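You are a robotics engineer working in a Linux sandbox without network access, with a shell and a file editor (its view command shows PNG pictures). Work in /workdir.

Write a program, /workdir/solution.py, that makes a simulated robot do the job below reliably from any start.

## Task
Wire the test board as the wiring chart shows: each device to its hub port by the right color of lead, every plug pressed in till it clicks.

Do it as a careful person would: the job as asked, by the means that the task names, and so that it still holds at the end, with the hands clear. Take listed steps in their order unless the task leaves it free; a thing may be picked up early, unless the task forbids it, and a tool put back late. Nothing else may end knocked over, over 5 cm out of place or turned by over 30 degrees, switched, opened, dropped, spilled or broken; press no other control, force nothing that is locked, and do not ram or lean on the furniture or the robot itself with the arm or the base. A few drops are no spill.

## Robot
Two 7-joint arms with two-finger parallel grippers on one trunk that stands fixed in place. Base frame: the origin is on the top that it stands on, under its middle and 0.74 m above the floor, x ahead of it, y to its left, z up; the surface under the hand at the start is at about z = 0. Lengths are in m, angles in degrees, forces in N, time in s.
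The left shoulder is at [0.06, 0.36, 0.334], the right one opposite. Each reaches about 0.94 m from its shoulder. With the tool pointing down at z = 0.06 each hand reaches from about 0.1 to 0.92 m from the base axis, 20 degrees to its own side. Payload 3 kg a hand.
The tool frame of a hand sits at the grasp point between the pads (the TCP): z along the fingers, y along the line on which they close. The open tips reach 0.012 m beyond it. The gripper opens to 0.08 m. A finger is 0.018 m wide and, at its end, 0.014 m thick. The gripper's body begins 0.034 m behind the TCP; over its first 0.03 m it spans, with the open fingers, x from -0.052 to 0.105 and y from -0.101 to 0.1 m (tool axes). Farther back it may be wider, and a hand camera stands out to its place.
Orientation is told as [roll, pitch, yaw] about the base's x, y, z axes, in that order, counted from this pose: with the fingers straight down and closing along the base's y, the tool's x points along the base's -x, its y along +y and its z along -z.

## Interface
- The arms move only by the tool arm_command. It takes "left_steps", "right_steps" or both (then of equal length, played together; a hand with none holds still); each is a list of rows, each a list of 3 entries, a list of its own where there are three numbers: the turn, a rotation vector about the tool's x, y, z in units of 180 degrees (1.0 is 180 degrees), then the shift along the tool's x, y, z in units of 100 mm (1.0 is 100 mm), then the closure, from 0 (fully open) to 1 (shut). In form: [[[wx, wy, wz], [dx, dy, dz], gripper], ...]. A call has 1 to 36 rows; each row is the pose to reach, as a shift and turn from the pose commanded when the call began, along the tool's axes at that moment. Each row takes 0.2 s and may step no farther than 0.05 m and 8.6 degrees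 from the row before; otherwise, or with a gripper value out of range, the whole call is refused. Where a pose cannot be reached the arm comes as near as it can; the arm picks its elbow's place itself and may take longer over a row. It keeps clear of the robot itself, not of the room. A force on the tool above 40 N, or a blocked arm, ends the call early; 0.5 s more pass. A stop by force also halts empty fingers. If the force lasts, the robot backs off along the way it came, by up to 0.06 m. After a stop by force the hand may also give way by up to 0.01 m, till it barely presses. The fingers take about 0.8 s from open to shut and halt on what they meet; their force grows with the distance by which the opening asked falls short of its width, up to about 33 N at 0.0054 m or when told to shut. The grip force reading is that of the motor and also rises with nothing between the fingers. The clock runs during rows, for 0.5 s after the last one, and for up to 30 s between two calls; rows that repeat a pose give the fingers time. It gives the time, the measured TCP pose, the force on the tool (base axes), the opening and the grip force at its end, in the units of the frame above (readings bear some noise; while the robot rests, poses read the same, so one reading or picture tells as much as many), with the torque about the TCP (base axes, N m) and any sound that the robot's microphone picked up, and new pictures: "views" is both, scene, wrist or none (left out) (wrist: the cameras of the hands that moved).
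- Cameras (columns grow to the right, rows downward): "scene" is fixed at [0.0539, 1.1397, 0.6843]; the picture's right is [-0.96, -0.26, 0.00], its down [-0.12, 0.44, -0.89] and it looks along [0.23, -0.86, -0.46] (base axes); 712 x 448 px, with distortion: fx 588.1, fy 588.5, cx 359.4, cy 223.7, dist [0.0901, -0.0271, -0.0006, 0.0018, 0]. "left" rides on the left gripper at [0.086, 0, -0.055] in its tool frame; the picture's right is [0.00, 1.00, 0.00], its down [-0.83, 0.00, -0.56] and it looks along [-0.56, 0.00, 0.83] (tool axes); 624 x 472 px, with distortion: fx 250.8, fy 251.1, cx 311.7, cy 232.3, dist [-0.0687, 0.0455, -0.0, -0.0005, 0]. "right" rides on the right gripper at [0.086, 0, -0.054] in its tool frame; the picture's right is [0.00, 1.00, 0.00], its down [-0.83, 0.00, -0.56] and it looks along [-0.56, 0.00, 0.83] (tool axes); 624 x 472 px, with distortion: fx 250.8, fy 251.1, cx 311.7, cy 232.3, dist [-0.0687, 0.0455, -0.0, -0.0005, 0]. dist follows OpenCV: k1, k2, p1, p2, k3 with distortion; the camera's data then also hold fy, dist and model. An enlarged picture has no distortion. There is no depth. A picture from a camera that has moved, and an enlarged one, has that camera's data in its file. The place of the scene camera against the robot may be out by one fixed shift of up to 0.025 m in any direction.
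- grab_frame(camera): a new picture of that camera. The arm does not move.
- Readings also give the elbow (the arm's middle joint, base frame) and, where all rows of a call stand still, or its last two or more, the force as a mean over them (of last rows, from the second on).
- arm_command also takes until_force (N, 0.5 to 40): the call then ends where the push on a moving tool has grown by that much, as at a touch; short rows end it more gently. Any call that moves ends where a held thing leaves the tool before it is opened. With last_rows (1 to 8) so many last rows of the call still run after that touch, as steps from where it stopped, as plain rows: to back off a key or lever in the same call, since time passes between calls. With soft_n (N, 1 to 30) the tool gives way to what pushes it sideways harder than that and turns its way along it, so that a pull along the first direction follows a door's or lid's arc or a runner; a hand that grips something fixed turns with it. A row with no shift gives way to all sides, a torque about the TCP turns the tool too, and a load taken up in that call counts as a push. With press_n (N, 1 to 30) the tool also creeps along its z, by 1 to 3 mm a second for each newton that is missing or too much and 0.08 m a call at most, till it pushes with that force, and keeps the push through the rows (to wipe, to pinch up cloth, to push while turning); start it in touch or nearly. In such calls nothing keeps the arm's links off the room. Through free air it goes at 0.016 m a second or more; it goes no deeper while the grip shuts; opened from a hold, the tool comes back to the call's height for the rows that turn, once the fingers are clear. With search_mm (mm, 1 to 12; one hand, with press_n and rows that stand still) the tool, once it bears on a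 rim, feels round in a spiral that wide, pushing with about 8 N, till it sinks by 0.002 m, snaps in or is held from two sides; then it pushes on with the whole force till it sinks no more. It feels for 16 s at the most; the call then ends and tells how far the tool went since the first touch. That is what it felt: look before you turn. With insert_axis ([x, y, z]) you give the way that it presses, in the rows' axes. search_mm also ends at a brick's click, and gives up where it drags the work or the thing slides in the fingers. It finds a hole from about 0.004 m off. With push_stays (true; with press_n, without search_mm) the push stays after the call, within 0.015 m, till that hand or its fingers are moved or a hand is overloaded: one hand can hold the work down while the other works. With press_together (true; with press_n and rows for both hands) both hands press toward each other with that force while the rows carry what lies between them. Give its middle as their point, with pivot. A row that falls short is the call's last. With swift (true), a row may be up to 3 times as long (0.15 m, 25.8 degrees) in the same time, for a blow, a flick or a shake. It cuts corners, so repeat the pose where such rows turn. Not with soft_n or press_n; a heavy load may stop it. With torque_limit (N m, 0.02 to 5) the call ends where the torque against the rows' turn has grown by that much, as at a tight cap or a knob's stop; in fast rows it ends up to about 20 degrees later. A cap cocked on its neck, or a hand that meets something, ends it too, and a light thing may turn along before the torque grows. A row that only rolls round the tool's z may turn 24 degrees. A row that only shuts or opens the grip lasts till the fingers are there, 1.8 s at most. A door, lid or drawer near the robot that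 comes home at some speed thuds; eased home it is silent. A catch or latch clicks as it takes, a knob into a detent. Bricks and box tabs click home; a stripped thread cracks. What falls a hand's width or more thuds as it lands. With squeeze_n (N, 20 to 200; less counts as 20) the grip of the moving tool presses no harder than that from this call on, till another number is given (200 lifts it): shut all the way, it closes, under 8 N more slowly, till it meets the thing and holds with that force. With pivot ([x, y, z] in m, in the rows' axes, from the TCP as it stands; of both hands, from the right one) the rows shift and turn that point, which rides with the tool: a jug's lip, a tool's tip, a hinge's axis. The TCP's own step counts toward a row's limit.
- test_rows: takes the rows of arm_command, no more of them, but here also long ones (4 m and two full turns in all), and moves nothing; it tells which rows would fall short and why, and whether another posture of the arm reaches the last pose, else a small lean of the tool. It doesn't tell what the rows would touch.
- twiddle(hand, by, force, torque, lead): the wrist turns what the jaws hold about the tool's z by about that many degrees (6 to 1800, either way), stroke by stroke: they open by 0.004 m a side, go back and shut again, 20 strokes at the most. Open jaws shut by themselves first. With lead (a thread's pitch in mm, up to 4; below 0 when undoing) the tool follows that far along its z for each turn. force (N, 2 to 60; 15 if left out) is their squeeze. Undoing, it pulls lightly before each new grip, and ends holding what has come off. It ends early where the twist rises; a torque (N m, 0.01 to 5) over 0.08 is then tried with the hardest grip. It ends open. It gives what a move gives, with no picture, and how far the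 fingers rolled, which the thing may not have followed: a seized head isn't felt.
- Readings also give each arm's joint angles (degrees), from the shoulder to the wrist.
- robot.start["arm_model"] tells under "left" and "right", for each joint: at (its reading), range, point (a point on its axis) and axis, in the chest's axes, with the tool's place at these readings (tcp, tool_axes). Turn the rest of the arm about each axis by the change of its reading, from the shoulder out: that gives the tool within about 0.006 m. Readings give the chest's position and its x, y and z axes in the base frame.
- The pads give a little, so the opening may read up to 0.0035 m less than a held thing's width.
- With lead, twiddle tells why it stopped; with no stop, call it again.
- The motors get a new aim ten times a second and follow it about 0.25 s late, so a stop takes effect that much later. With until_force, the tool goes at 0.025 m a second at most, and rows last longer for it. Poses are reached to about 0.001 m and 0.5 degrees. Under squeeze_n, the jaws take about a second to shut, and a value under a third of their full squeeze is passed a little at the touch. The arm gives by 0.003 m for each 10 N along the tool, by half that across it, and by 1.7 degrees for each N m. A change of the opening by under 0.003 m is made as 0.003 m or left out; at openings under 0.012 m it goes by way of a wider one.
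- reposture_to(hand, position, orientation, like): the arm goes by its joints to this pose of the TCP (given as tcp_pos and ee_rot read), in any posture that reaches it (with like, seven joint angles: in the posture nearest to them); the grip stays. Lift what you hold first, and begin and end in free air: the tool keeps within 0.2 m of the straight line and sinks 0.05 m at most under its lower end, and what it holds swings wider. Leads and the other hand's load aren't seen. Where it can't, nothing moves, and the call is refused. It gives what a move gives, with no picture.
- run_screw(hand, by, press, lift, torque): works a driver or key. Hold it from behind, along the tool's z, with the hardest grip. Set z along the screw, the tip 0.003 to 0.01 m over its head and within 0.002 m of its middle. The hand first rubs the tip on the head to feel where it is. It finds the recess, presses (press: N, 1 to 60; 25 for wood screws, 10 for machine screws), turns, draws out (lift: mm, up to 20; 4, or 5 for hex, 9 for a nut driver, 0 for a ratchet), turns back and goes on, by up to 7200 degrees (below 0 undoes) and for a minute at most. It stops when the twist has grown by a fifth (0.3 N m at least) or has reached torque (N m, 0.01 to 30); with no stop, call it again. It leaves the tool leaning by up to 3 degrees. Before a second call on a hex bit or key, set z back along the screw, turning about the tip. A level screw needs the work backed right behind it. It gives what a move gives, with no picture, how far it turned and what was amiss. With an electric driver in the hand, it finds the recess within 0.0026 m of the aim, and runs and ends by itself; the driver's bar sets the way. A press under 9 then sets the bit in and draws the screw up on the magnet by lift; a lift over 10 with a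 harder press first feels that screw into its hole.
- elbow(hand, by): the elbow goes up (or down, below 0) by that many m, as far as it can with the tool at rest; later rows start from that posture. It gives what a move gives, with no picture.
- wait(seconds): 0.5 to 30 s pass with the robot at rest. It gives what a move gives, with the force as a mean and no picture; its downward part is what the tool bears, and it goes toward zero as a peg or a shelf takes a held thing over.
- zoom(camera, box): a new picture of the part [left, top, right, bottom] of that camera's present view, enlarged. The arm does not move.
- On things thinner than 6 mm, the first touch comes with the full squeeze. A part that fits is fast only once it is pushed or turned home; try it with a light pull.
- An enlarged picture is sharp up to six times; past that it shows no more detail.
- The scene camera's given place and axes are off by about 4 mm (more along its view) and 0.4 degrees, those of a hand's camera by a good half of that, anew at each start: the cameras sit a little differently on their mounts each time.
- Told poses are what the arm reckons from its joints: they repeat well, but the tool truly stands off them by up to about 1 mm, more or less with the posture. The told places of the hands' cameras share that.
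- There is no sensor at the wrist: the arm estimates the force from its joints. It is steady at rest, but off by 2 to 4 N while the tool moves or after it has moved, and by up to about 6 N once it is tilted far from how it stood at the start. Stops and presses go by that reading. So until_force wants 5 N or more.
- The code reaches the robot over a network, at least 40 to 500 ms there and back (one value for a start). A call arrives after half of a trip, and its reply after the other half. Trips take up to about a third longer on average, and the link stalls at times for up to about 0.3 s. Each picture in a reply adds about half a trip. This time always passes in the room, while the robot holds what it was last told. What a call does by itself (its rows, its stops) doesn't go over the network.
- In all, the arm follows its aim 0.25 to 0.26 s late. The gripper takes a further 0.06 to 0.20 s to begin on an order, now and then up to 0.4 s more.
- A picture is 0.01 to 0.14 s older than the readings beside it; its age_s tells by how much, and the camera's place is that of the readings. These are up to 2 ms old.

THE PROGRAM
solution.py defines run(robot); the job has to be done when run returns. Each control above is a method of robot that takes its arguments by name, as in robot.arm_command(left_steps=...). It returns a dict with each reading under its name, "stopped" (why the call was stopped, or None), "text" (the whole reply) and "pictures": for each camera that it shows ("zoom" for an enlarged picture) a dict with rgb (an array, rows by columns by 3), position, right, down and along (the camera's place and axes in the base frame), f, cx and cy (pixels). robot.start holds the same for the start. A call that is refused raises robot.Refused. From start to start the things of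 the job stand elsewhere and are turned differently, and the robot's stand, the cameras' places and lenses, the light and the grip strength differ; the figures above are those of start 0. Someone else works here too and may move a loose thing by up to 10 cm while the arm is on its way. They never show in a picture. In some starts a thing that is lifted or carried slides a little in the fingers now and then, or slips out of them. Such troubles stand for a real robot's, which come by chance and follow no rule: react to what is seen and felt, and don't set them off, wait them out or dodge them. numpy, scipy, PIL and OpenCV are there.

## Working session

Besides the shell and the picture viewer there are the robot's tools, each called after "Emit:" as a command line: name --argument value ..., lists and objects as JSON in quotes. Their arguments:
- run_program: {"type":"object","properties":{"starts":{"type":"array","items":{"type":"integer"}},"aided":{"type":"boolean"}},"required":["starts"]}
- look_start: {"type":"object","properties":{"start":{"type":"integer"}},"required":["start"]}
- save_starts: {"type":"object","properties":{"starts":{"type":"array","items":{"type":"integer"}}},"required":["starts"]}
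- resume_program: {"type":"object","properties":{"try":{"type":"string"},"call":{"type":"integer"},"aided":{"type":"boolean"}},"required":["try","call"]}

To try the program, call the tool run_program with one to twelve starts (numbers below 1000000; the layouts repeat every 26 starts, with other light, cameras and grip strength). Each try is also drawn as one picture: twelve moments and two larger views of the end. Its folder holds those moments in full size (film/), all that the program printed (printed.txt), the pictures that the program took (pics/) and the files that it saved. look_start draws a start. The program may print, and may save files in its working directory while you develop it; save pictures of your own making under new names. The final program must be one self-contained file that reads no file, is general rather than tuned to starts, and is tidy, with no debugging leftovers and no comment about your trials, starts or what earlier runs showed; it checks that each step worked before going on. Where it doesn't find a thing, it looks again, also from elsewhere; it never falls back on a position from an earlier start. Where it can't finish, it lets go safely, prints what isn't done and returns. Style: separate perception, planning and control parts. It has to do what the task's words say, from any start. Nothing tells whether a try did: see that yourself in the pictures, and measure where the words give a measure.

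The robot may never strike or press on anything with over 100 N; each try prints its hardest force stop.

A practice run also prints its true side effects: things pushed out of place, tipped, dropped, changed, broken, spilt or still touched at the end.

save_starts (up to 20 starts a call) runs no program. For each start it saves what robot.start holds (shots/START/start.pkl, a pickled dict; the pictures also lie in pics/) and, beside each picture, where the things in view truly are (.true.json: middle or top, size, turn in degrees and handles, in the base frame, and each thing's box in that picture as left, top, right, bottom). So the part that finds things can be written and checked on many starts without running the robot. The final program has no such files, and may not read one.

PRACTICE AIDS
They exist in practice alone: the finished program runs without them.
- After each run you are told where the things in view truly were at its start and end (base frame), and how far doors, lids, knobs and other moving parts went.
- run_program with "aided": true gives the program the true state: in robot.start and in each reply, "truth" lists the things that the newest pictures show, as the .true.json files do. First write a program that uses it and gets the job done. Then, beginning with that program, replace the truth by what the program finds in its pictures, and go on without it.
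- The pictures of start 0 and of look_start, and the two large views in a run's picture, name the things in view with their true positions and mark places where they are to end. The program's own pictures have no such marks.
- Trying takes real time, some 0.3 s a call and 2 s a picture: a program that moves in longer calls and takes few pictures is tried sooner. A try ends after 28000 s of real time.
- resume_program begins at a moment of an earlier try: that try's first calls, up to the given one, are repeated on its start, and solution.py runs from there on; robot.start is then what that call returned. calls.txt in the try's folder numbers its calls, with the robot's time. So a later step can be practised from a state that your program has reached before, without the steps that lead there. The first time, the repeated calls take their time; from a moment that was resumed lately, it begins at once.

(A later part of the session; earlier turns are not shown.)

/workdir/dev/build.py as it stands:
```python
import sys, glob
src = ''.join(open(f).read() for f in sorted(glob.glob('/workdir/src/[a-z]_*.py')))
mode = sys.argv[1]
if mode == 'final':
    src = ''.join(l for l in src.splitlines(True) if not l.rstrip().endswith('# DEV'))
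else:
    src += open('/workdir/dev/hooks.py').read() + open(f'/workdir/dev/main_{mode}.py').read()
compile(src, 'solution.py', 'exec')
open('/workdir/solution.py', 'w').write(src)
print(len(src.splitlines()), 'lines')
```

Emit:
run_program --starts '[208,210,213,215,218,221,226,231]' --aided true

```text
start 208: the program ran to its end; ended at 1345 s after 701 calls; force stops 0; side effects: none; picture: runs/043_start208/film.png
truly, at the start (base frame, m): red lead middle [0.308, 0.374, 0.005]; red plug middle [0.339, 0.278, 0.007], turned 33.0 degrees; red plug middle [0.381, 0.306, 0.007], turned 31.0 degrees; yellow lead middle [0.288, -0.389, 0.004]; yellow plug middle [0.219, -0.316, 0.008], turned 29.0 degrees; yellow plug middle [0.263, -0.292, 0.008], turned -151.0 degrees; blue lead middle [0.385, -0.355, 0.004]; blue plug middle [0.366, -0.257, 0.008], turned 176.0 degrees; blue plug middle [0.416, -0.26, 0.008], turned -3.0 degrees; green lead middle [0.283, 0.393, 0.004]; green plug middle [0.238, 0.305, 0.008], turned 168.0 degrees; green plug middle [0.286, 0.293, 0.008], turned -9.0 degrees; purple lead middle [0.455, 0.373, 0.004]; purple plug middle [0.43, 0.276, 0.008], turned 0.0 degrees; purple plug middle [0.48, 0.276, 0.008], turned 180.0 degrees; wiring chart middle [0.625, 0.061, 0.133], turned -96.0 degrees
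truly, at the end (base frame, m): red lead middle [0.279, 0.138, 0.067]; red plug middle [0.259, 0.048, 0.05], turned 47.0 degrees; red plug middle [0.332, 0.16, 0.05], turned 31.0 degrees; yellow lead middle [0.321, 0.007, 0.095]; yellow plug middle [0.332, 0.08, 0.05], turned 114.0 degrees; yellow plug middle [0.261, -0.017, 0.05], turned 166.0 degrees; blue lead middle [0.284, 0.024, 0.066]; blue plug middle [0.332, 0.0, 0.05], turned -50.0 degrees; blue plug middle [0.26, 0.08, 0.05], turned -133.0 degrees; green lead middle [0.307, -0.073, 0.073]; green plug middle [0.331, -0.08, 0.05], turned -164.0 degrees; green plug middle [0.261, -0.08, 0.05], turned -56.0 degrees; purple lead middle [0.344, -0.094, 0.09]; purple plug middle [0.332, -0.16, 0.05], turned 135.0 degrees; purple plug middle [0.26, -0.049, 0.05], turned 141.0 degrees
FORCED drop purple
Setback: the purple plug slipped out of the right hand
FORCED drop yellow
Setback: the yellow plug slipped out of the right hand
Stopped: end
Done: red lead from device 1 to port 2.
Done: yellow lead from device 2 to port 4.
Done: green lead from device 4 to port 6.
Done: blue lead from device 3 to port 1.
Done: purple lead from device 5 to port 5.
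calls 700 pics 126 cpu 210 seated 10

start 210: the program ran to its end; ended at 1529 s after 649 calls; force stops 0; side effects: none; picture: runs/043_start210/film.png
truly, at the start (base frame, m): red lead middle [0.299, 0.374, 0.004]; red plug middle [0.332, 0.276, 0.008], turned -147.0 degrees; red plug middle [0.37, 0.31, 0.008], turned -152.0 degrees; yellow lead middle [0.255, -0.354, 0.004]; yellow plug middle [0.219, -0.261, 0.008], turned 7.0 degrees; yellow plug middle [0.268, -0.255, 0.008], turned -173.0 degrees; blue lead middle [0.464, -0.342, 0.004]; blue plug middle [0.396, -0.269, 0.008], turned -152.0 degrees; blue plug middle [0.439, -0.245, 0.008], turned 29.0 degrees; green lead middle [0.252, 0.38, 0.005]; green plug middle [0.203, 0.295, 0.007], turned -16.0 degrees; green plug middle [0.241, 0.281, 0.007], turned -17.0 degrees; purple lead middle [0.453, 0.348, 0.004]; purple plug middle [0.421, 0.253, 0.008], turned -4.0 degrees; purple plug middle [0.471, 0.25, 0.008], turned 176.0 degrees; wiring chart middle [0.606, 0.024, 0.133], turned -92.0 degrees
truly, at the end (base frame, m): red lead middle [0.296, 0.103, 0.078]; red plug middle [0.261, 0.049, 0.05], turned 50.0 degrees; red plug middle [0.332, 0.16, 0.05], turned 16.0 degrees; yellow lead middle [0.295, 0.047, 0.075]; yellow plug middle [0.26, -0.016, 0.05], turned -155.0 degrees; yellow plug middle [0.332, 0.08, 0.05], turned -164.0 degrees; blue lead middle [0.294, 0.031, 0.067]; blue plug middle [0.332, 0.0, 0.05], turned -60.0 degrees; blue plug middle [0.26, 0.08, 0.05], turned -132.0 degrees; green lead middle [0.302, -0.076, 0.061]; green plug middle [0.332, -0.08, 0.05], turned -147.0 degrees; green plug middle [0.261, -0.08, 0.05], turned -73.0 degrees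; purple lead middle [0.287, -0.111, 0.059]; purple plug middle [0.26, -0.048, 0.05], turned -62.0 degrees; purple plug middle [0.332, -0.16, 0.05], turned 129.0 degrees
FORCED drop blue
Setback: the blue plug slipped out of the left hand
Setback: the left hand cannot catch the hanging red plug
Stopped: end
Done: red lead from device 1 to port 2.
Done: yellow lead from device 2 to port 4.
Done: green lead from device 4 to port 6.
Done: blue lead from device 3 to port 1.
Done: purple lead from device 5 to port 5.
calls 648 pics 117 cpu 198 seated 10

start 213: the program ran to its end; ended at 1414 s after 673 calls; force stops 0; side effects: none; picture: runs/043_start213/film.png
truly, at the start (base frame, m): red lead middle [0.377, 0.368, 0.004]; red plug middle [0.321, 0.285, 0.008], turned 160.0 degrees; red plug middle [0.367, 0.268, 0.008], turned -16.0 degrees; yellow lead middle [0.283, -0.4, 0.004]; yellow plug middle [0.277, -0.3, 0.008], turned -11.0 degrees; yellow plug middle [0.326, -0.31, 0.008], turned 169.0 degrees; blue lead middle [0.454, -0.404, 0.004]; blue plug middle [0.389, -0.328, 0.008], turned -155.0 degrees; blue plug middle [0.434, -0.306, 0.008], turned 27.0 degrees; green lead middle [0.209, 0.395, 0.004]; green plug middle [0.168, 0.305, 0.008], turned 170.0 degrees; green plug middle [0.217, 0.296, 0.008], turned -10.0 degrees; purple lead middle [0.409, 0.341, 0.005]; purple plug middle [0.433, 0.243, 0.007], turned 29.0 degrees; purple plug middle [0.476, 0.268, 0.007], turned 27.0 degrees; wiring chart middle [0.644, 0.071, 0.133], turned -88.0 degrees
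truly, at the end (base frame, m): red lead middle [0.279, 0.143, 0.072]; red plug middle [0.26, 0.049, 0.05], turned 50.0 degrees; red plug middle [0.333, 0.16, 0.05], turned 31.0 degrees; yellow lead middle [0.335, 0.029, 0.096]; yellow plug middle [0.26, -0.016, 0.05], turned -29.0 degrees; yellow plug middle [0.332, 0.08, 0.05], turned -152.0 degrees; blue lead middle [0.316, 0.065, 0.075]; blue plug middle [0.261, 0.08, 0.05], turned -122.0 degrees; blue plug middle [0.333, 0.0, 0.05], turned -34.0 degrees; green lead middle [0.291, -0.112, 0.097]; green plug middle [0.26, -0.081, 0.05], turned -43.0 degrees; green plug middle [0.331, -0.081, 0.05], turned 79.0 degrees; purple lead middle [0.305, -0.12, 0.071]; purple plug middle [0.26, -0.049, 0.05], turned -34.0 degrees; purple plug middle [0.332, -0.16, 0.05], turned -45.0 degrees
FORCED drop yellow
Setback: the yellow plug slipped out of the left hand
FORCED drop green
Setback: the green plug slipped out of the left hand
Stopped: end
Done: red lead from device 1 to port 2.
Done: yellow lead from device 2 to port 4.
Done: green lead from device 4 to port 6.
Done: blue lead from device 3 to port 1.
Done: purple lead from device 5 to port 5.
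calls 671 pics 120 cpu 217 seated 10

start 215: the program ran to its end; ended at 1389 s after 694 calls; force stops 0; side effects: none; picture: runs/043_start215/film.png
truly, at the start (base frame, m): red lead middle [0.392, 0.405, 0.006]; red plug middle [0.324, 0.328, 0.007], turned -30.0 degrees; red plug middle [0.367, 0.312, 0.007], turned -30.0 degrees; yellow lead middle [0.195, -0.363, 0.004]; yellow plug middle [0.169, -0.267, 0.008], turned 1.0 degrees; yellow plug middle [0.219, -0.266, 0.008], turned -179.0 degrees; blue lead middle [0.387, -0.413, 0.004]; blue plug middle [0.388, -0.313, 0.008], turned 164.0 degrees; blue plug middle [0.436, -0.325, 0.008], turned -14.0 degrees; green lead middle [0.26, 0.411, 0.004]; green plug middle [0.23, 0.316, 0.008], turned 176.0 degrees; green plug middle [0.279, 0.313, 0.008], turned -3.0 degrees; purple lead middle [0.404, 0.382, 0.007]; purple plug middle [0.412, 0.293, 0.008], turned 15.0 degrees; purple plug middle [0.441, 0.29, 0.007], turned 29.0 degrees; wiring chart middle [0.632, 0.12, 0.133], turned -84.0 degrees
truly, at the end (base frame, m): red lead middle [0.288, 0.142, 0.092]; red plug middle [0.26, 0.048, 0.05], turned -4.0 degrees; red plug middle [0.332, 0.16, 0.05], turned 18.0 degrees; yellow lead middle [0.318, 0.033, 0.074]; yellow plug middle [0.332, 0.08, 0.05], turned 39.0 degrees; yellow plug middle [0.26, -0.015, 0.05], turned -123.0 degrees; blue lead middle [0.314, 0.072, 0.08]; blue plug middle [0.26, 0.08, 0.05], turned -123.0 degrees; blue plug middle [0.332, 0.0, 0.05], turned -37.0 degrees; green lead middle [0.304, -0.066, 0.071]; green plug middle [0.332, -0.08, 0.05], turned -165.0 degrees; green plug middle [0.26, -0.08, 0.05], turned -58.0 degrees; purple lead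 middle [0.28, -0.146, 0.095]; purple plug middle [0.26, -0.048, 0.05], turned 85.0 degrees; purple plug middle [0.332, -0.16, 0.05], turned 170.0 degrees
FORCED drop purple
Setback: the purple plug slipped out of the right hand
FORCED drop red
Setback: the red plug slipped out of the right hand
Stopped: end
Done: red lead from device 1 to port 2.
Done: yellow lead from device 2 to port 4.
Done: green lead from device 4 to port 6.
Done: blue lead from device 3 to port 1.
Done: purple lead from device 5 to port 5.
calls 693 pics 119 cpu 211 seated 10

start 218: the program ran to its end; ended at 1388 s after 651 calls; force stops 0; side effects: none; picture: runs/043_start218/film.png
truly, at the start (base frame, m): red lead middle [0.368, 0.408, 0.005]; red plug middle [0.336, 0.311, 0.008], turned 179.0 degrees; red plug middle [0.385, 0.311, 0.008], turned 0.0 degrees; yellow lead middle [0.239, -0.41, 0.004]; yellow plug middle [0.264, -0.314, 0.008], turned -29.0 degrees; yellow plug middle [0.307, -0.338, 0.008], turned 151.0 degrees; blue lead middle [0.415, -0.379, 0.004]; blue plug middle [0.422, -0.279, 0.008], turned 160.0 degrees; blue plug middle [0.47, -0.295, 0.008], turned -18.0 degrees; green lead middle [0.21, 0.371, 0.004]; green plug middle [0.156, 0.287, 0.008], turned 162.0 degrees; green plug middle [0.204, 0.272, 0.008], turned -18.0 degrees; purple lead middle [0.434, 0.373, 0.007]; purple plug middle [0.441, 0.274, 0.007], turned 17.0 degrees; purple plug middle [0.488, 0.288, 0.007], turned 19.0 degrees; wiring chart middle [0.592, 0.017, 0.133], turned -93.0 degrees
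truly, at the end (base frame, m): red lead middle [0.294, 0.099, 0.078]; red plug middle [0.332, 0.161, 0.05], turned -164.0 degrees; red plug middle [0.26, 0.049, 0.05], turned -105.0 degrees; yellow lead middle [0.302, 0.044, 0.066]; yellow plug middle [0.26, -0.016, 0.05], turned -168.0 degrees; yellow plug middle [0.333, 0.08, 0.05], turned -147.0 degrees; blue lead middle [0.313, 0.072, 0.073]; blue plug middle [0.26, 0.08, 0.05], turned -106.0 degrees; blue plug middle [0.332, 0.0, 0.05], turned -34.0 degrees; green lead middle [0.309, -0.076, 0.081]; green plug middle [0.331, -0.08, 0.05], turned -163.0 degrees; green plug middle [0.26, -0.08, 0.05], turned -73.0 degrees; purple lead middle [0.342, -0.083, 0.072]; purple plug middle [0.261, -0.048, 0.05], turned -15.0 degrees; purple plug middle [0.332, -0.16, 0.05], turned -13.0 degrees
FORCED drop purple
Setback: the purple plug slipped out of the left hand
FORCED drop red
Setback: the red plug slipped out of the left hand
Stopped: end
Done: red lead from device 1 to port 2.
Done: yellow lead from device 2 to port 4.
Done: green lead from device 4 to port 6.
Done: blue lead from device 3 to port 1.
Done: purple lead from device 5 to port 5.
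calls 651 pics 121 cpu 204 seated 10

start 221: the program ran to its end; ended at 1117 s after 593 calls; force stops 0; side effects: none; picture: runs/043_start221/film.png
truly, at the start (base frame, m): red lead middle [0.366, 0.381, 0.004]; red plug middle [0.34, 0.284, 0.008], turned 179.0 degrees; red plug middle [0.39, 0.284, 0.008], turned 179.0 degrees; yellow lead middle [0.33, -0.361, 0.004]; yellow plug middle [0.251, -0.3, 0.008], turned 38.0 degrees; yellow plug middle [0.291, -0.269, 0.008], turned -142.0 degrees; blue lead middle [0.436, -0.296, 0.004]; blue plug middle [0.458, -0.199, 0.008], turned 152.0 degrees; blue plug middle [0.502, -0.221, 0.008], turned -27.0 degrees; green lead middle [0.248, 0.417, 0.004]; green plug middle [0.233, 0.319, 0.008], turned -174.0 degrees; green plug middle [0.283, 0.324, 0.008], turned 6.0 degrees; purple lead middle [0.462, 0.276, 0.004]; purple plug middle [0.446, 0.177, 0.008], turned 6.0 degrees; purple plug middle [0.496, 0.182, 0.008], turned -175.0 degrees; wiring chart middle [0.626, 0.09, 0.133], turned -90.0 degrees
truly, at the end (base frame, m): red lead middle [0.28, 0.141, 0.068]; red plug middle [0.26, 0.049, 0.05], turned 60.0 degrees; red plug middle [0.333, 0.161, 0.05], turned 15.0 degrees; yellow lead middle [0.301, 0.049, 0.071]; yellow plug middle [0.26, -0.016, 0.05], turned -169.0 degrees; yellow plug middle [0.333, 0.08, 0.05], turned -155.0 degrees; blue lead middle [0.313, 0.074, 0.08]; blue plug middle [0.26, 0.081, 0.05], turned -134.0 degrees; blue plug middle [0.332, 0.0, 0.05], turned -49.0 degrees; green lead middle [0.306, -0.069, 0.069]; green plug middle [0.332, -0.08, 0.05], turned -163.0 degrees; green plug middle [0.26, -0.081, 0.05], turned -46.0 degrees; purple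 lead middle [0.275, -0.143, 0.078]; purple plug middle [0.332, -0.161, 0.05], turned -44.0 degrees; purple plug middle [0.259, -0.048, 0.05], turned -73.0 degrees
FORCED drop green
Setback: the green plug slipped out of the right hand
Stopped: end
Done: red lead from device 1 to port 2.
Done: yellow lead from device 2 to port 4.
Done: green lead from device 4 to port 6.
Done: blue lead from device 3 to port 1.
Done: purple lead from device 5 to port 5.
calls 591 pics 101 cpu 192 seated 10

start 226: the program ran to its end; ended at 1259 s after 689 calls; force stops 0; side effects: none; picture: runs/043_start226/film.png
truly, at the start (base frame, m): red lead middle [0.368, 0.259, 0.004]; red plug middle [0.33, 0.166, 0.008], turned 172.0 degrees; red plug middle [0.379, 0.16, 0.008], turned 172.0 degrees; yellow lead middle [0.252, -0.471, 0.004]; yellow plug middle [0.265, -0.372, 0.008], turned -22.0 degrees; yellow plug middle [0.311, -0.39, 0.008], turned 158.0 degrees; blue lead middle [0.396, -0.465, 0.004]; blue plug middle [0.413, -0.366, 0.008], turned 155.0 degrees; blue plug middle [0.459, -0.386, 0.008], turned -24.0 degrees; purple lead middle [0.446, 0.306, 0.004]; purple plug middle [0.427, 0.208, 0.008], turned 4.0 degrees; purple plug middle [0.477, 0.211, 0.008], turned -176.0 degrees; wiring chart middle [0.627, -0.102, 0.133], turned -92.0 degrees; parts carton middle [0.687, 0.45, 0.032], turned -85.0 degrees; parts bin middle [0.675, 0.45, 0.038], turned -87.0 degrees
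truly, at the end (base frame, m): red lead middle [0.255, 0.006, 0.086]; red plug middle [0.26, -0.053, 0.05], turned -74.0 degrees; red plug middle [0.332, 0.06, 0.05], turned -148.0 degrees; yellow lead middle [0.307, -0.072, 0.074]; yellow plug middle [0.26, -0.117, 0.05], turned 151.0 degrees; yellow plug middle [0.331, -0.021, 0.05], turned 119.0 degrees; blue lead middle [0.286, -0.103, 0.065]; blue plug middle [0.26, -0.021, 0.05], turned 134.0 degrees; blue plug middle [0.333, -0.101, 0.05], turned 122.0 degrees; green lead middle [0.296, -0.184, 0.078]; green plug middle [0.332, -0.181, 0.05], turned -29.0 degrees; green plug middle [0.26, -0.18, 0.05], turned -103.0 degrees; purple lead middle [0.287, -0.216, 0.063]; purple plug middle [0.26, -0.149, 0.05], turned -75.0 degrees; purple plug middle [0.332, -0.26, 0.05], turned 119.0 degrees
FORCED drop green
Setback: the green plug slipped out of the left hand
FORCED drop yellow
Setback: the yellow plug slipped out of the left hand
Stopped: end
Done: red lead from device 1 to port 2.
Done: yellow lead from device 2 to port 4.
Done: green lead from device 4 to port 6.
Done: blue lead from device 3 to port 1.
Done: purple lead from device 5 to port 5.
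calls 688 pics 130 cpu 190 seated 10

start 231: the program ran to its end; ended at 1824 s after 848 calls; force stops 0; side effects: none; picture: runs/043_start231/film.png
truly, at the start (base frame, m): red lead middle [0.328, 0.32, 0.004]; red plug middle [0.314, 0.221, 0.008], turned -174.0 degrees; red plug middle [0.363, 0.226, 0.008], turned -174.0 degrees; yellow lead middle [0.198, -0.461, 0.004]; yellow plug middle [0.172, -0.365, 0.008], turned 1.0 degrees; yellow plug middle [0.221, -0.364, 0.008], turned -179.0 degrees; blue lead middle [0.451, -0.463, 0.004]; blue plug middle [0.452, -0.363, 0.008], turned 164.0 degrees; blue plug middle [0.501, -0.376, 0.008], turned -15.0 degrees; green plug middle [0.135, 0.063, 0.008], turned -145.0 degrees; green plug middle [0.176, 0.092, 0.008], turned 36.0 degrees; purple lead middle [0.446, 0.277, 0.004]; purple plug middle [0.471, 0.18, 0.008], turned 29.0 degrees; purple plug middle [0.515, 0.205, 0.008], turned -151.0 degrees; wiring chart middle [0.57, -0.096, 0.133], turned -80.0 degrees; parts carton middle [0.687, 0.45, 0.032], turned -85.0 degrees
truly, at the end (base frame, m): red lead middle [0.291, 0.013, 0.054]; red plug middle [0.332, 0.06, 0.05], turned -116.0 degrees; red plug middle [0.261, -0.052, 0.05], turned -53.0 degrees; yellow lead middle [0.316, -0.085, 0.09]; yellow plug middle [0.332, -0.02, 0.05], turned 30.0 degrees; yellow plug middle [0.26, -0.116, 0.05], turned 149.0 degrees; blue lead middle [0.315, -0.062, 0.066]; blue plug middle [0.261, -0.02, 0.05], turned 107.0 degrees; blue plug middle [0.332, -0.1, 0.05], turned -57.0 degrees; green lead middle [0.305, -0.169, 0.069]; green plug middle [0.332, -0.18, 0.051], turned -166.0 degrees; green plug middle [0.26, -0.181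, 0.05], turned -55.0 degrees; purple lead middle [0.284, -0.216, 0.082]; purple plug middle [0.26, -0.149, 0.05], turned -72.0 degrees; purple plug middle [0.333, -0.26, 0.05], turned 105.0 degrees
FORCED drop green
Setback: the green plug slipped out of the right hand
Setback: the right hand missed the purple plug
FORCED drop purple
Setback: the purple plug slipped out of the right hand
Stopped: end
Done: red lead from device 1 to port 2.
Done: yellow lead from device 2 to port 4.
Done: green lead from device 4 to port 6.
Done: blue lead from device 3 to port 1.
Done: purple lead from device 5 to port 5.
calls 848 pics 145 cpu 234 seated 10
```

```bash
cd /workdir && python3 dev/build.py final && python3 /tmp/lint.py; wc solution.py; grep -n "DEV\b" solution.py | head; grep -n -i "open(\|truth\|pickle\|imwrite\|\.save(" solution.py | head; ls; ls runs 2>/dev/null | tail -5
```

```text
2290 lines
once: []
undefined: set()
['DEV']
  2290  14019 121189 solution.py
dev
pics
runs
shots
solution.py
src
start0
view
043_start215
043_start218
043_start221
043_start226
043_start231
```

```bash
cd /workdir && sed -n 1,520p solution.py
```

```text
"""Wire the test board as its wiring chart shows.

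The plugs lie flat and the sockets face up.  So one hand picks a plug up by its nut, and the
other takes it over from behind and stands it upright.  The first hand then catches the lead's
other plug, which hangs below, and minds it while the upright one is pressed in till it clicks.
That second plug is handed over and pressed in the same way.

Lengths are in m, angles in degrees, all in the base frame unless said otherwise.
"""
from contextlib import suppress
from copy import copy
from dataclasses import dataclass, replace
from itertools import product

import cv2
import numpy as np
from scipy.optimize import least_squares, linear_sum_assignment
from scipy.spatial.transform import Rotation

HANDS = ("left", "right")
OTHER = {"left": "right", "right": "left"}
SIDEWAYS, UP = np.array([1.0, 0.0, 0.0]), np.array([0.0, 0.0, 1.0])
TOOL_DOWN = np.diag([-1.0, 1.0, -1.0])


class Trouble(Exception):
    """A step did not work out."""


def unit(v):
    v = np.asarray(v, float)
    return v / np.maximum(np.linalg.norm(v, axis=-1, keepdims=True), 1e-12)


def flat(v):
    return np.asarray(v, float) * [1, 1, 0]


def heading(degrees):
    return np.array([np.cos(np.radians(degrees)), np.sin(np.radians(degrees)), 0.0])


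def angle_between(a, b):
    return np.degrees(np.arccos(np.clip(np.sum(unit(a) * unit(b), axis=-1), -1, 1)))


def turn(axis, degrees):
    return Rotation.from_rotvec(unit(axis) * np.radians(degrees)).as_matrix()


def roll_pitch_yaw(rotation):
    """Turns about x, y and z that make up a rotation; sound also at a pitch of 90 degrees."""
    yaw = np.degrees(np.arctan2(rotation[1, 0], rotation[0, 0]))
    rest = turn(UP, -yaw) @ rotation
    roll, pitch = np.degrees([np.arctan2(-rest[1, 2], rest[1, 1]), np.arctan2(-rest[2, 0], rest[0, 0])])
    return [float(roll), float(pitch), float(yaw)]


def pose_of(rotation, position):
    pose = np.eye(4)
    pose[:3, :3], pose[:3, 3] = rotation, position
    return pose


def axes_from(z, x):
    """The rotation with this z axis whose x axis is as near to x as it can be."""
    z = unit(z)
    x = unit(np.asarray(x, float) - np.dot(x, z) * z)
    return np.column_stack([x, np.cross(z, x), z])


def place(pose, points):
    return np.asarray(points, float) @ pose[:3, :3].T + pose[:3, 3]


def unplace(pose, points):
    return (np.asarray(points, float) - pose[:3, 3]) @ pose[:3, :3]


def shifted(pose, shift):
    return pose_of(pose[:3, :3], pose[:3, 3] + shift)


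def backed_off(pose, distance):
    return shifted(pose, -distance * pose[:3, 2])


def pose_step(a, b):
    """Rotation vector (rad) and shift that lead from pose a to pose b, in a's axes."""
    return Rotation.from_matrix(a[:3, :3].T @ b[:3, :3]).as_rotvec(), unplace(a, b[:3, 3])


def box_grid(low, high, spacing):
    """Points that fill a box, its faces included."""
    ticks = [np.linspace(a, b, int(np.ceil((b - a) / spacing - 1e-6)) + 1) for a, b in zip(low, high)]
    return np.stack(np.meshgrid(*ticks, indexing="ij"), -1).reshape(-1, 3)


def balls(centres, radius):
    centres = np.reshape(centres, (-1, 3))
    return np.column_stack([centres, np.broadcast_to(radius, len(centres))])


# ======================================================================================
# The things of the job
# ======================================================================================

LEAD_HUES = {"red": 2, "yellow": 49, "green": 136, "blue": 221, "purple": 268}
HUB_HUE, SENSOR_HUE = 30, 180
CABLE_RADIUS = 0.002
CABLE_LENGTH = 0.29

# A plug from its tip backward: (from, to, radius there, radius here, coloured).
PLUG_PARTS = (
    (0.0020, 0.0105, 0.0043, 0.0043, False),
    (0.0105, 0.0200, 0.0070, 0.0070, False),
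    (0.0200, 0.0395, 0.0070, 0.0070, True),
    (0.0395, 0.0430, 0.0070, 0.0043, True),
    (0.0430, 0.0530, 0.0043, 0.0027, True),
    (0.0530, 0.0620, CABLE_RADIUS, CABLE_RADIUS, True),
)
PIN_LENGTH, BODY_MIDDLE, PLUG_LENGTH, PLUG_RADIUS = 0.0105, 0.031, 0.053, 0.0075


@dataclass
class Plug:
    tip: np.ndarray
    axis: np.ndarray  # from the cable toward the tip
    match: float = 0.0  # how well the pictures agree with this pose, 0 to 1

    def at(self, behind_tip):
        return self.tip - np.multiply.outer(behind_tip, self.axis)

    @property
    def middle(self):
        return self.at(BODY_MIDDLE)

    def placed(self, pose):
        return Plug(place(pose, self.tip), pose[:3, :3] @ self.axis, self.match)

    def seen_from(self, pose):
        return self.placed(np.linalg.inv(pose))

    def outline(self):
        corners = box_grid([-0.008, -0.008, -PLUG_LENGTH], [0.008, 0.008, 0.0], 1)
        return place(pose_of(axes_from(self.axis, np.roll(self.axis, 1) * [1, -1, 1] + 0.1), self.tip), corners)

    def balls(self):
        return balls(self.at(np.array([0.005, 0.016, 0.026, 0.036, 0.048])), [0.005, 0.008, 0.008, 0.008, 0.005])


class Board:
    """Its frame lies on the hub's face amid the ports: x toward the devices, y toward port 1."""

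    FACE_HEIGHT = 0.034
    HUB_SIZE = (0.046, 0.206)
    PORTS = np.array([[0.0, 0.032 * (2.5 - i), 0.0] for i in range(6)])
    SOCKETS = np.array([[0.072, 0.08 * (2 - i), 0.0] for i in range(5)])
    RING_RADII = (0.0095, 0.0065)
    PLATE = ((-0.041, -0.206, -0.034), (0.15, 0.206, -0.028))
    HUB = ((-0.032, -0.103, -0.028), (0.015, 0.103, 0.0))
    DEVICES = tuple(((0.041, y - 0.028, -0.028), (0.142, y + 0.028, 0.0)) for y in SOCKETS[:, 1])
    BLOCKS = (PLATE, HUB) + DEVICES
    KNOBS = tuple(((0.118 - r, y - r, 0.0), (0.118 + r, y + r, h)) for y, r, h in
                  zip(SOCKETS[:, 1], (0.019, 0.018, 0.011, 0.014, 0.018), (0.022, 0.038, 0.022, 0.030, 0.014)))

    def __init__(self, origin, yaw):
        self.yaw = yaw
        self.pose = pose_of(turn(UP, yaw), origin)
        self.holes = place(self.pose, np.vstack([self.PORTS, self.SOCKETS]))
        self.middle = place(self.pose, [0.04, 0.0, 0.0])

    def device_hole(self, device):
        return len(self.PORTS) + device

    def holes_of(self, wire):
        return [wire.port, self.device_hole(wire.device)]

    def outlines(self, boxes):
        return [place(self.pose, list(product(*zip(low, high)))) for low, high in boxes]


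class Chart:
    """Its frame lies on the table under its middle: x away from the reader, y to the left."""

    HALF_WIDTH, HALF_DEPTH, HEIGHT, LEAN = 0.21, 0.098, 0.265, 0.58
    BAR = ((-0.1425, 0.084), (0.1425, 0.122))
    PORT_DOTS = tuple((0.046 * (2.5 - i), 0.1127) for i in range(6))
    DEVICE_DOTS = tuple((0.0757 * (2 - i), 0.1973) for i in range(5))

    def __init__(self, x, y, yaw):
        self.pose = pose_of(turn(UP, yaw), [x, y, 0.0])

    def on_face(self, points):
        y, z = np.reshape(points, (-1, 2)).T
        return place(self.pose, np.column_stack([self.LEAN * z - 0.0985, y, z]))

    def outline(self):
        foot = place(self.pose, [[self.HALF_DEPTH, side * self.HALF_WIDTH, 0.0] for side in (-1, 1)])
        face = self.on_face(list(product((-self.HALF_WIDTH, self.HALF_WIDTH), (0.0, self.HEIGHT))))
        return np.vstack([face, foot])


@dataclass
class Wire:
    colour: str
    device: int
    port: int
    effort: int = 0  # grows with each step spent on it, and faster with failed ones
    drags: int = 0  # how often its lead was drawn to a better place


# ======================================================================================
# Perception
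# ======================================================================================

class Picture:
    """A camera picture with its geometry.

    `mount` corrects the camera's told pose; `blockers` are balls that may block its view.
    """

    def __init__(self, data, gains=(1.0, 1.0, 1.0), mount=np.eye(4), blockers=np.zeros((0, 4))):
        self.blockers = blockers
        self.rgb = data["rgb"].astype(np.float32) * np.float32(gains)
        told = Rotation.from_matrix(np.column_stack([data["right"], data["down"], data["along"]]))
        self.told_pose = pose_of(told.as_matrix(), data["position"])
        self.pose = self.told_pose @ mount
        self.focal = np.array([data["f"], data.get("fy", data["f"])])
        self.centre = np.array([data["cx"], data["cy"]])
        self.distortion = np.array(data.get("dist", np.zeros(5)), float)
        self.size = np.array(self.rgb.shape[1::-1])

    @property
    def position(self):
        return self.pose[:3, 3]

    def seen_from(self, frame):
        """The same picture, with the camera's pose given in another frame."""
        picture = copy(self)
        picture.pose = np.linalg.inv(frame) @ self.pose
        return picture

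    def project(self, points, pose=None):
        local = unplace(self.pose if pose is None else pose, points)
        x, y = np.moveaxis(np.clip(local[..., :2] / np.maximum(local[..., 2:], 1e-3), -3, 3), -1, 0)
        k1, k2, p1, p2, k3 = self.distortion
        r2 = x * x + y * y
        radial = 1 + r2 * (k1 + r2 * (k2 + r2 * k3))
        return np.stack([x * radial + 2 * p1 * x * y + p2 * (r2 + 2 * x * x),
                         y * radial + 2 * p2 * x * y + p1 * (r2 + 2 * y * y)], -1) * self.focal + self.centre

    def shows(self, points, border=0):
        pixels = self.project(points)
        return np.all((pixels >= border) & (pixels <= self.size - 1 - border), axis=-1)

    def sees(self, points, border=15):
        """Whether points are in the picture, with nothing of the robot in front of them."""
        sight, centres = np.reshape(points, (-1, 3)) - self.position, self.blockers[:, :3] - self.position
        shares = np.clip(sight @ centres.T / np.sum(sight * sight, axis=1, keepdims=True), 0, 1)
        misses = np.linalg.norm(shares[..., None] * sight[:, None] - centres, axis=-1)
        return self.shows(points, border) & np.all(misses > self.blockers[:, 3], axis=1)

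    def undistorted(self, pixels):
        """Where the pixels' rays pass the plane one unit in front of the camera."""
        matrix = np.array([[self.focal[0], 0, self.centre[0]], [0, self.focal[1], self.centre[1]], [0, 0, 1]])
        return cv2.undistortPoints(np.reshape(pixels, (-1, 1, 2)).astype(float), matrix, self.distortion)[:, 0]

    def rays(self, pixels):
        ideal = self.undistorted(pixels)
        return unit(np.column_stack([ideal, np.ones(len(ideal))])) @ self.pose[:3, :3].T

    def on_level(self, pixels, height):
        rays = self.rays(pixels)
        return self.position + rays * ((height - self.position[2]) / np.minimum(rays[:, 2:], -1e-3))

    def sample(self, image, points):
        """What a per-pixel image holds at a two-dimensional array of points in space."""
        pixels = self.project(points).astype(np.float32)
        return cv2.remap(image, pixels, None, cv2.INTER_LINEAR, borderValue=0)

    def without(self, image, outlines, margin=2):
        """The image with the convex bodies around these point sets blanked out."""
        image, (rows, columns) = image.copy(), np.nonzero(image)
        if len(rows) == 0:
            return image
        ideal, shares = self.undistorted(np.column_stack([columns, rows])), np.linspace(0, 1, 41)[:, None, None, None]
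        for points in outlines:
            edges = unplace(self.pose, (shares * points[:, None] + (1 - shares) * points[None]).reshape(-1, 3))
            edges = edges[edges[:, 2] > 0.005]
            if len(np.unique(edges.round(4), axis=0)) > 2:
                hidden = depth_inside(convex_outline(edges[:, :2] / edges[:, 2:]), ideal) > -margin / self.focal[0]
                image[rows[hidden], columns[hidden]] = 0
        return image

    def tint(self, hue, tolerance=20):
        """How strongly each pixel has this hue: its chroma, or 0 for another hue or for grey."""
        found, saturation, value = cv2.split(cv2.cvtColor(self.rgb, cv2.COLOR_RGB2HSV))
        off = np.abs((found - hue + 180) % 360 - 180)
        gate = np.clip((tolerance - off) / 5, 0, 1) * np.clip((saturation - 0.12) / 0.1, 0, 1)
        return (saturation * value * gate).astype(np.float32)

    def lead_tint(self, colour):
        warm = colour in ("red", "yellow")  # these lie close to the hues of the hub and of the room
        dark = colour in ("green", "purple")
        return self.tint(LEAD_HUES[colour], 14 if warm else 23) * (1.3 if dark else 1.0)


def convex_outline(points):
    return points[cv2.convexHull(np.float32(points), returnPoints=False)[:, 0]]


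def depth_inside(outline, points):
    """How far points of a plane lie inside a convex outline; negative outside."""
    edges = np.roll(outline, -1, axis=0) - outline
    inward = unit(edges[:, ::-1] * [-1, 1])
    return np.min(points @ inward.T - np.sum(outline * inward, axis=1), axis=1)


def level_grid(centre, half_size, step):
    """A level square of points; rows run along x and columns along y."""
    xs, ys = (np.arange(-round(half / step), round(half / step) + 1) * step for half in np.broadcast_to(half_size, 2))
    return np.stack(np.meshgrid(xs, ys, [0.0], indexing="ij"), -1)[:, :, 0] + centre


def blobs(mask, least_area):
    count, labels, stats, _ = cv2.connectedComponentsWithStats(mask.astype(np.uint8))
    return [labels == i for i in range(1, count) if stats[i, cv2.CC_STAT_AREA] >= least_area]


def opened(mask, width):
    disc = cv2.getStructuringElement(cv2.MORPH_ELLIPSE, (width, width))
    return cv2.morphologyEx(mask.astype(np.uint8), cv2.MORPH_OPEN, disc)


def white_balance(picture):
    """Channel gains that make the bench top grey and give it a brightness of 80."""
    grid = level_grid([0.3, 0.0, 0.0], (0.2, 0.5), 0.01)
    colours = picture.sample(picture.rgb, grid)[picture.shows(grid, 2)]
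    return 80 / np.maximum(np.median(colours, axis=0), 1)


def orange_bars(picture, height):
    """Long orange things, taken to lie at this height: middle, direction, length and width."""
    bars = []
    mask = cv2.morphologyEx(np.uint8(picture.tint(HUB_HUE, 12) > 70), cv2.MORPH_CLOSE, np.ones((5, 5)))
    for blob in blobs(opened(mask, 3), 150):
        outline = max(cv2.findContours(blob.astype(np.uint8), cv2.RETR_EXTERNAL, cv2.CHAIN_APPROX_NONE)[0], key=len)
        points = picture.on_level(outline, height)
        middle, (length, width), direction = cv2.minAreaRect(np.float32(points[:, :2] * 1000))
        if length < width:
            length, width, direction = width, length, direction + 90
        bars.append((np.append(np.array(middle) / 1000, height), direction, length / 1000, width / 1000))
    return bars


def find_board(picture):
    """The board's rough pose, from the orange hub and the teal sensor beside it."""
    teal = picture.tint(SENSOR_HUE, 18)
    for middle, direction, length, width in orange_bars(picture, Board.FACE_HEIGHT):
        if abs(length - Board.HUB_SIZE[1]) > 0.03 or abs(width - Board.HUB_SIZE[0]) > 0.025:
            continue
        for yaw in (direction - 90, direction + 90):
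            board = Board(middle + 0.0085 * heading(yaw), (yaw + 180) % 360 - 180)
            face = place(board.pose, level_grid([0.09, 0.0, 0.0], (0.03, 0.02), 0.004))
            if np.mean(picture.sample(teal, face) > 25) > 0.4:
                return board
    return None


def ring_response(picture, centre, reach, step):
    """How much like a socket's metal ring the picture looks, on a grid around centre."""
    rim = Board.RING_RADII[0] + 0.003
    radius = np.linalg.norm(level_grid(np.zeros(3), rim, step), axis=-1)
    grid = level_grid(centre, reach + rim, step)
    patch = picture.sample(picture.rgb, grid)
    response = 0
    for ring in Board.RING_RADII:
        offset = (radius - ring) / 0.0006
        kernel = offset * np.exp(-offset ** 2 / 2) / np.maximum(radius, step)
        kernel = np.where(kernel > 0, kernel / kernel[kernel > 0].sum(), -kernel / kernel[kernel < 0].sum())
        response = response + np.linalg.norm(cv2.filter2D(patch, -1, kernel.astype(np.float32)), axis=-1)
    cut = len(radius) // 2
    return response[cut:-cut, cut:-cut], grid[cut:-cut, cut:-cut]


def find_rings(picture, board, reach=0.014):
    """The pixels of the sockets that the picture shows clearly, by their number on the board."""
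    step, found = 0.0004, {}
    for hole, centre in enumerate(board.holes):
        if not picture.shows(centre, 20):
            continue
        response, grid = ring_response(picture, centre, reach, step)
        row, column = np.unravel_index(np.argmax(response), response.shape)
        if min(row, column) == 0 or max(row, column) == len(response) - 1 or response[row, column] < 60:
            continue
        point = grid[row, column].copy()
        for axis, (a, b, c) in enumerate((response[row - 1:row + 2, column], response[row, column - 1:column + 2])):
            point[axis] += step * (a - c) / (2 * (a - 2 * b + c) - 1e-9)
        found[hole] = picture.project(point)
    return found


def calibrate(sightings, board):
    """Fit the board's pose and one camera's mount to rings seen from several poses.

    Returns the board, the mount and the misses of the rings, in pixels.
    """
    def unpack(x):
        mount = pose_of(Rotation.from_rotvec(x[4:7]).as_matrix(), x[7:])
        return Board(x[:3], np.degrees(x[3])), mount

    def misses(x):
        fitted, mount = unpack(x)
        return np.vstack([picture.project(fitted.holes[list(rings)], picture.told_pose @ mount) - list(rings.values())
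                          for picture, rings in sightings])

    def residuals(x):
        errors = misses(x).ravel() / 0.4
        expected = np.r_[(x[2] - Board.FACE_HEIGHT) / 0.0005, x[4:7] / 0.004, x[7:] / 0.002]
        return np.r_[errors / (1 + (errors / 2) ** 2) ** 0.375, expected]

    start = np.r_[board.pose[:3, 3], np.radians(board.yaw), np.zeros(6)]
    x = least_squares(residuals, start, x_scale=0.001).x
    return (*unpack(x), np.linalg.norm(misses(x), axis=1))


def find_chart(picture):
    """The chart's pose, from the hub that is drawn on it."""
    (y0, z0), (y1, z1) = Chart.BAR
    orange = cv2.GaussianBlur(np.clip(picture.tint(HUB_HUE, 12) / 80, 0, 1), (0, 0), 1.0)
    face = np.stack(np.meshgrid(np.arange(y0 - 0.02, y1 + 0.02, 0.003), np.arange(z0 - 0.012, z1 + 0.012, 0.002)), -1)
    inside = np.all((face > [y0, z0]) & (face < [y1, z1]), axis=-1)

    def mismatch(x):
        return (picture.sample(orange, Chart(*x).on_face(face).reshape(*inside.shape, 3)) - inside).ravel()

    for middle, direction, length, _ in orange_bars(picture, (z0 + z1) / 2):
        if abs(length - (y1 - y0)) > 0.04:
            continue
        yaw = direction + 90 if heading(direction + 90) @ (middle - picture.position) > 0 else direction - 90
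        x = np.append((middle - Chart(0, 0, yaw).on_face([0, (z0 + z1) / 2])[0])[:2], yaw)
        for _ in range(8):
            steps = np.diag([0.001, 0.001, 0.3])
            slopes = np.column_stack([(mismatch(x + step) - mismatch(x - step)) / 2 for step in steps])
            x = x - steps @ np.clip(np.linalg.lstsq(slopes, mismatch(x), rcond=None)[0], -4, 4)
        if np.mean(mismatch(x) ** 2) < 0.2:
            return Chart(*x)
    return None


def read_chart(picture, chart):
    """The wires that the chart asks for: each colour has one dot on a device and one on a port."""
    spot = np.array(list(product((-0.002, 0.0, 0.002), repeat=2)))
    tints = [picture.lead_tint(colour) for colour in LEAD_HUES]
    places = []
    for dots in (Chart.DEVICE_DOTS, Chart.PORT_DOTS):
        points = np.array([chart.on_face(spot + dot) for dot in dots])
        strength = np.array([np.minimum(picture.sample(tint, points), 50).mean(axis=1) for tint in tints])
        colours, chosen = linear_sum_assignment(-strength)
        if strength[colours, chosen].min() < 20:
            return None
        places.append(chosen)
    return [Wire(colour, int(device), int(port)) for colour, device, port in zip(LEAD_HUES, *places)]


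def find_bins(picture, hidden):
    """Points on the rims of the parts bins: red things that are far bigger than a plug."""
    grid = level_grid([0.4, 0.0, 0.06], (0.4, 0.7), 0.002)
    red = picture.sample(picture.without(picture.lead_tint("red"), hidden), grid) > 40
    rims = np.vstack([np.zeros((0, 3))] + [grid[blob] for blob in blobs(opened(red, 5), 300)])
    return np.unique(np.round(rims / 0.02), axis=0) * 0.02


def plug_template(yaw, step):
    """A plug seen from above, for matching: coloured body and boot, none of it on nut and pin."""
    grid = level_grid(np.zeros(3), 0.034, step)
    behind, aside = BODY_MIDDLE - grid @ heading(yaw), np.abs(grid @ heading(yaw + 90))
    radius = np.interp(behind, [0.0195, 0.02, 0.0395, 0.043, 0.053, 0.062, 0.0625],
                       [-1, 0.007, 0.007, 0.0045, 0.003, 0.0015, -1])
    body = aside < radius
    around = (aside > np.maximum(radius, -0.003) + 0.002) & (aside < 0.014) & (behind > 0.008) & (behind < 0.056)
    return ((body * 1.0 - around * 0.7) / body.sum()).astype(np.float32)


def spot_plugs(picture, tint, centre, half_size, height=PLUG_RADIUS):
    """Plug-shaped patches in a tint image, taken to lie level at this height; the best first."""
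    step, reach = 0.001, 50
    grid = level_grid([centre[0], centre[1], height], np.add(half_size, reach * step), step)
    top = np.clip(picture.sample(tint, grid) / 45 - 0.3, 0, 1)
    yaws = np.arange(0, 360, 15)
    templates = [plug_template(yaw, step) for yaw in yaws]
    found = []
    for blob in blobs(opened(top > 0.6, 9), 60):
        cells = np.argwhere(blob)
        if len(cells) > 2500:
            continue
        window = tuple(slice(max(low - reach, 0), high + reach) for low, high in zip(cells.min(0), cells.max(0)))
        scores = np.array([cv2.filter2D(top[window], -1, template) for template in templates]) * blob[window]
        while scores.max() > 0.45:
            k, row, column = np.unravel_index(np.argmax(scores), scores.shape)
            middle = grid[window][row, column]
            found.append(Plug(middle + BODY_MIDDLE * heading(yaws[k]), heading(yaws[k]), float(scores.max())))
            scores[:, np.linalg.norm(grid[window] - middle, axis=-1) < 0.014] = 0
    return sorted(found, key=lambda plug: -plug.match)


def plug_outlines(picture, plug):
    """The outline of each part of a plug in the picture, the farthest part first."""
    side = axes_from(plug.axis, picture.position - plug.middle + 1e-6)
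    angles = np.linspace(0, 2 * np.pi, 16, endpoint=False)
    circle = np.column_stack([np.cos(angles), np.sin(angles)]) @ side[:, :2].T * 1.01
    camera = (plug.tip - picture.position) @ plug.axis
    outlines = []
    for front, back, front_radius, back_radius, coloured in sorted(
            PLUG_PARTS, key=lambda part: -max(part[0] - camera, camera - part[1])):
        rims = np.vstack([plug.at(front) + front_radius * circle, plug.at(back) + back_radius * circle])
        outlines.append((convex_outline(picture.project(rims)), coloured))
    return outlines
```

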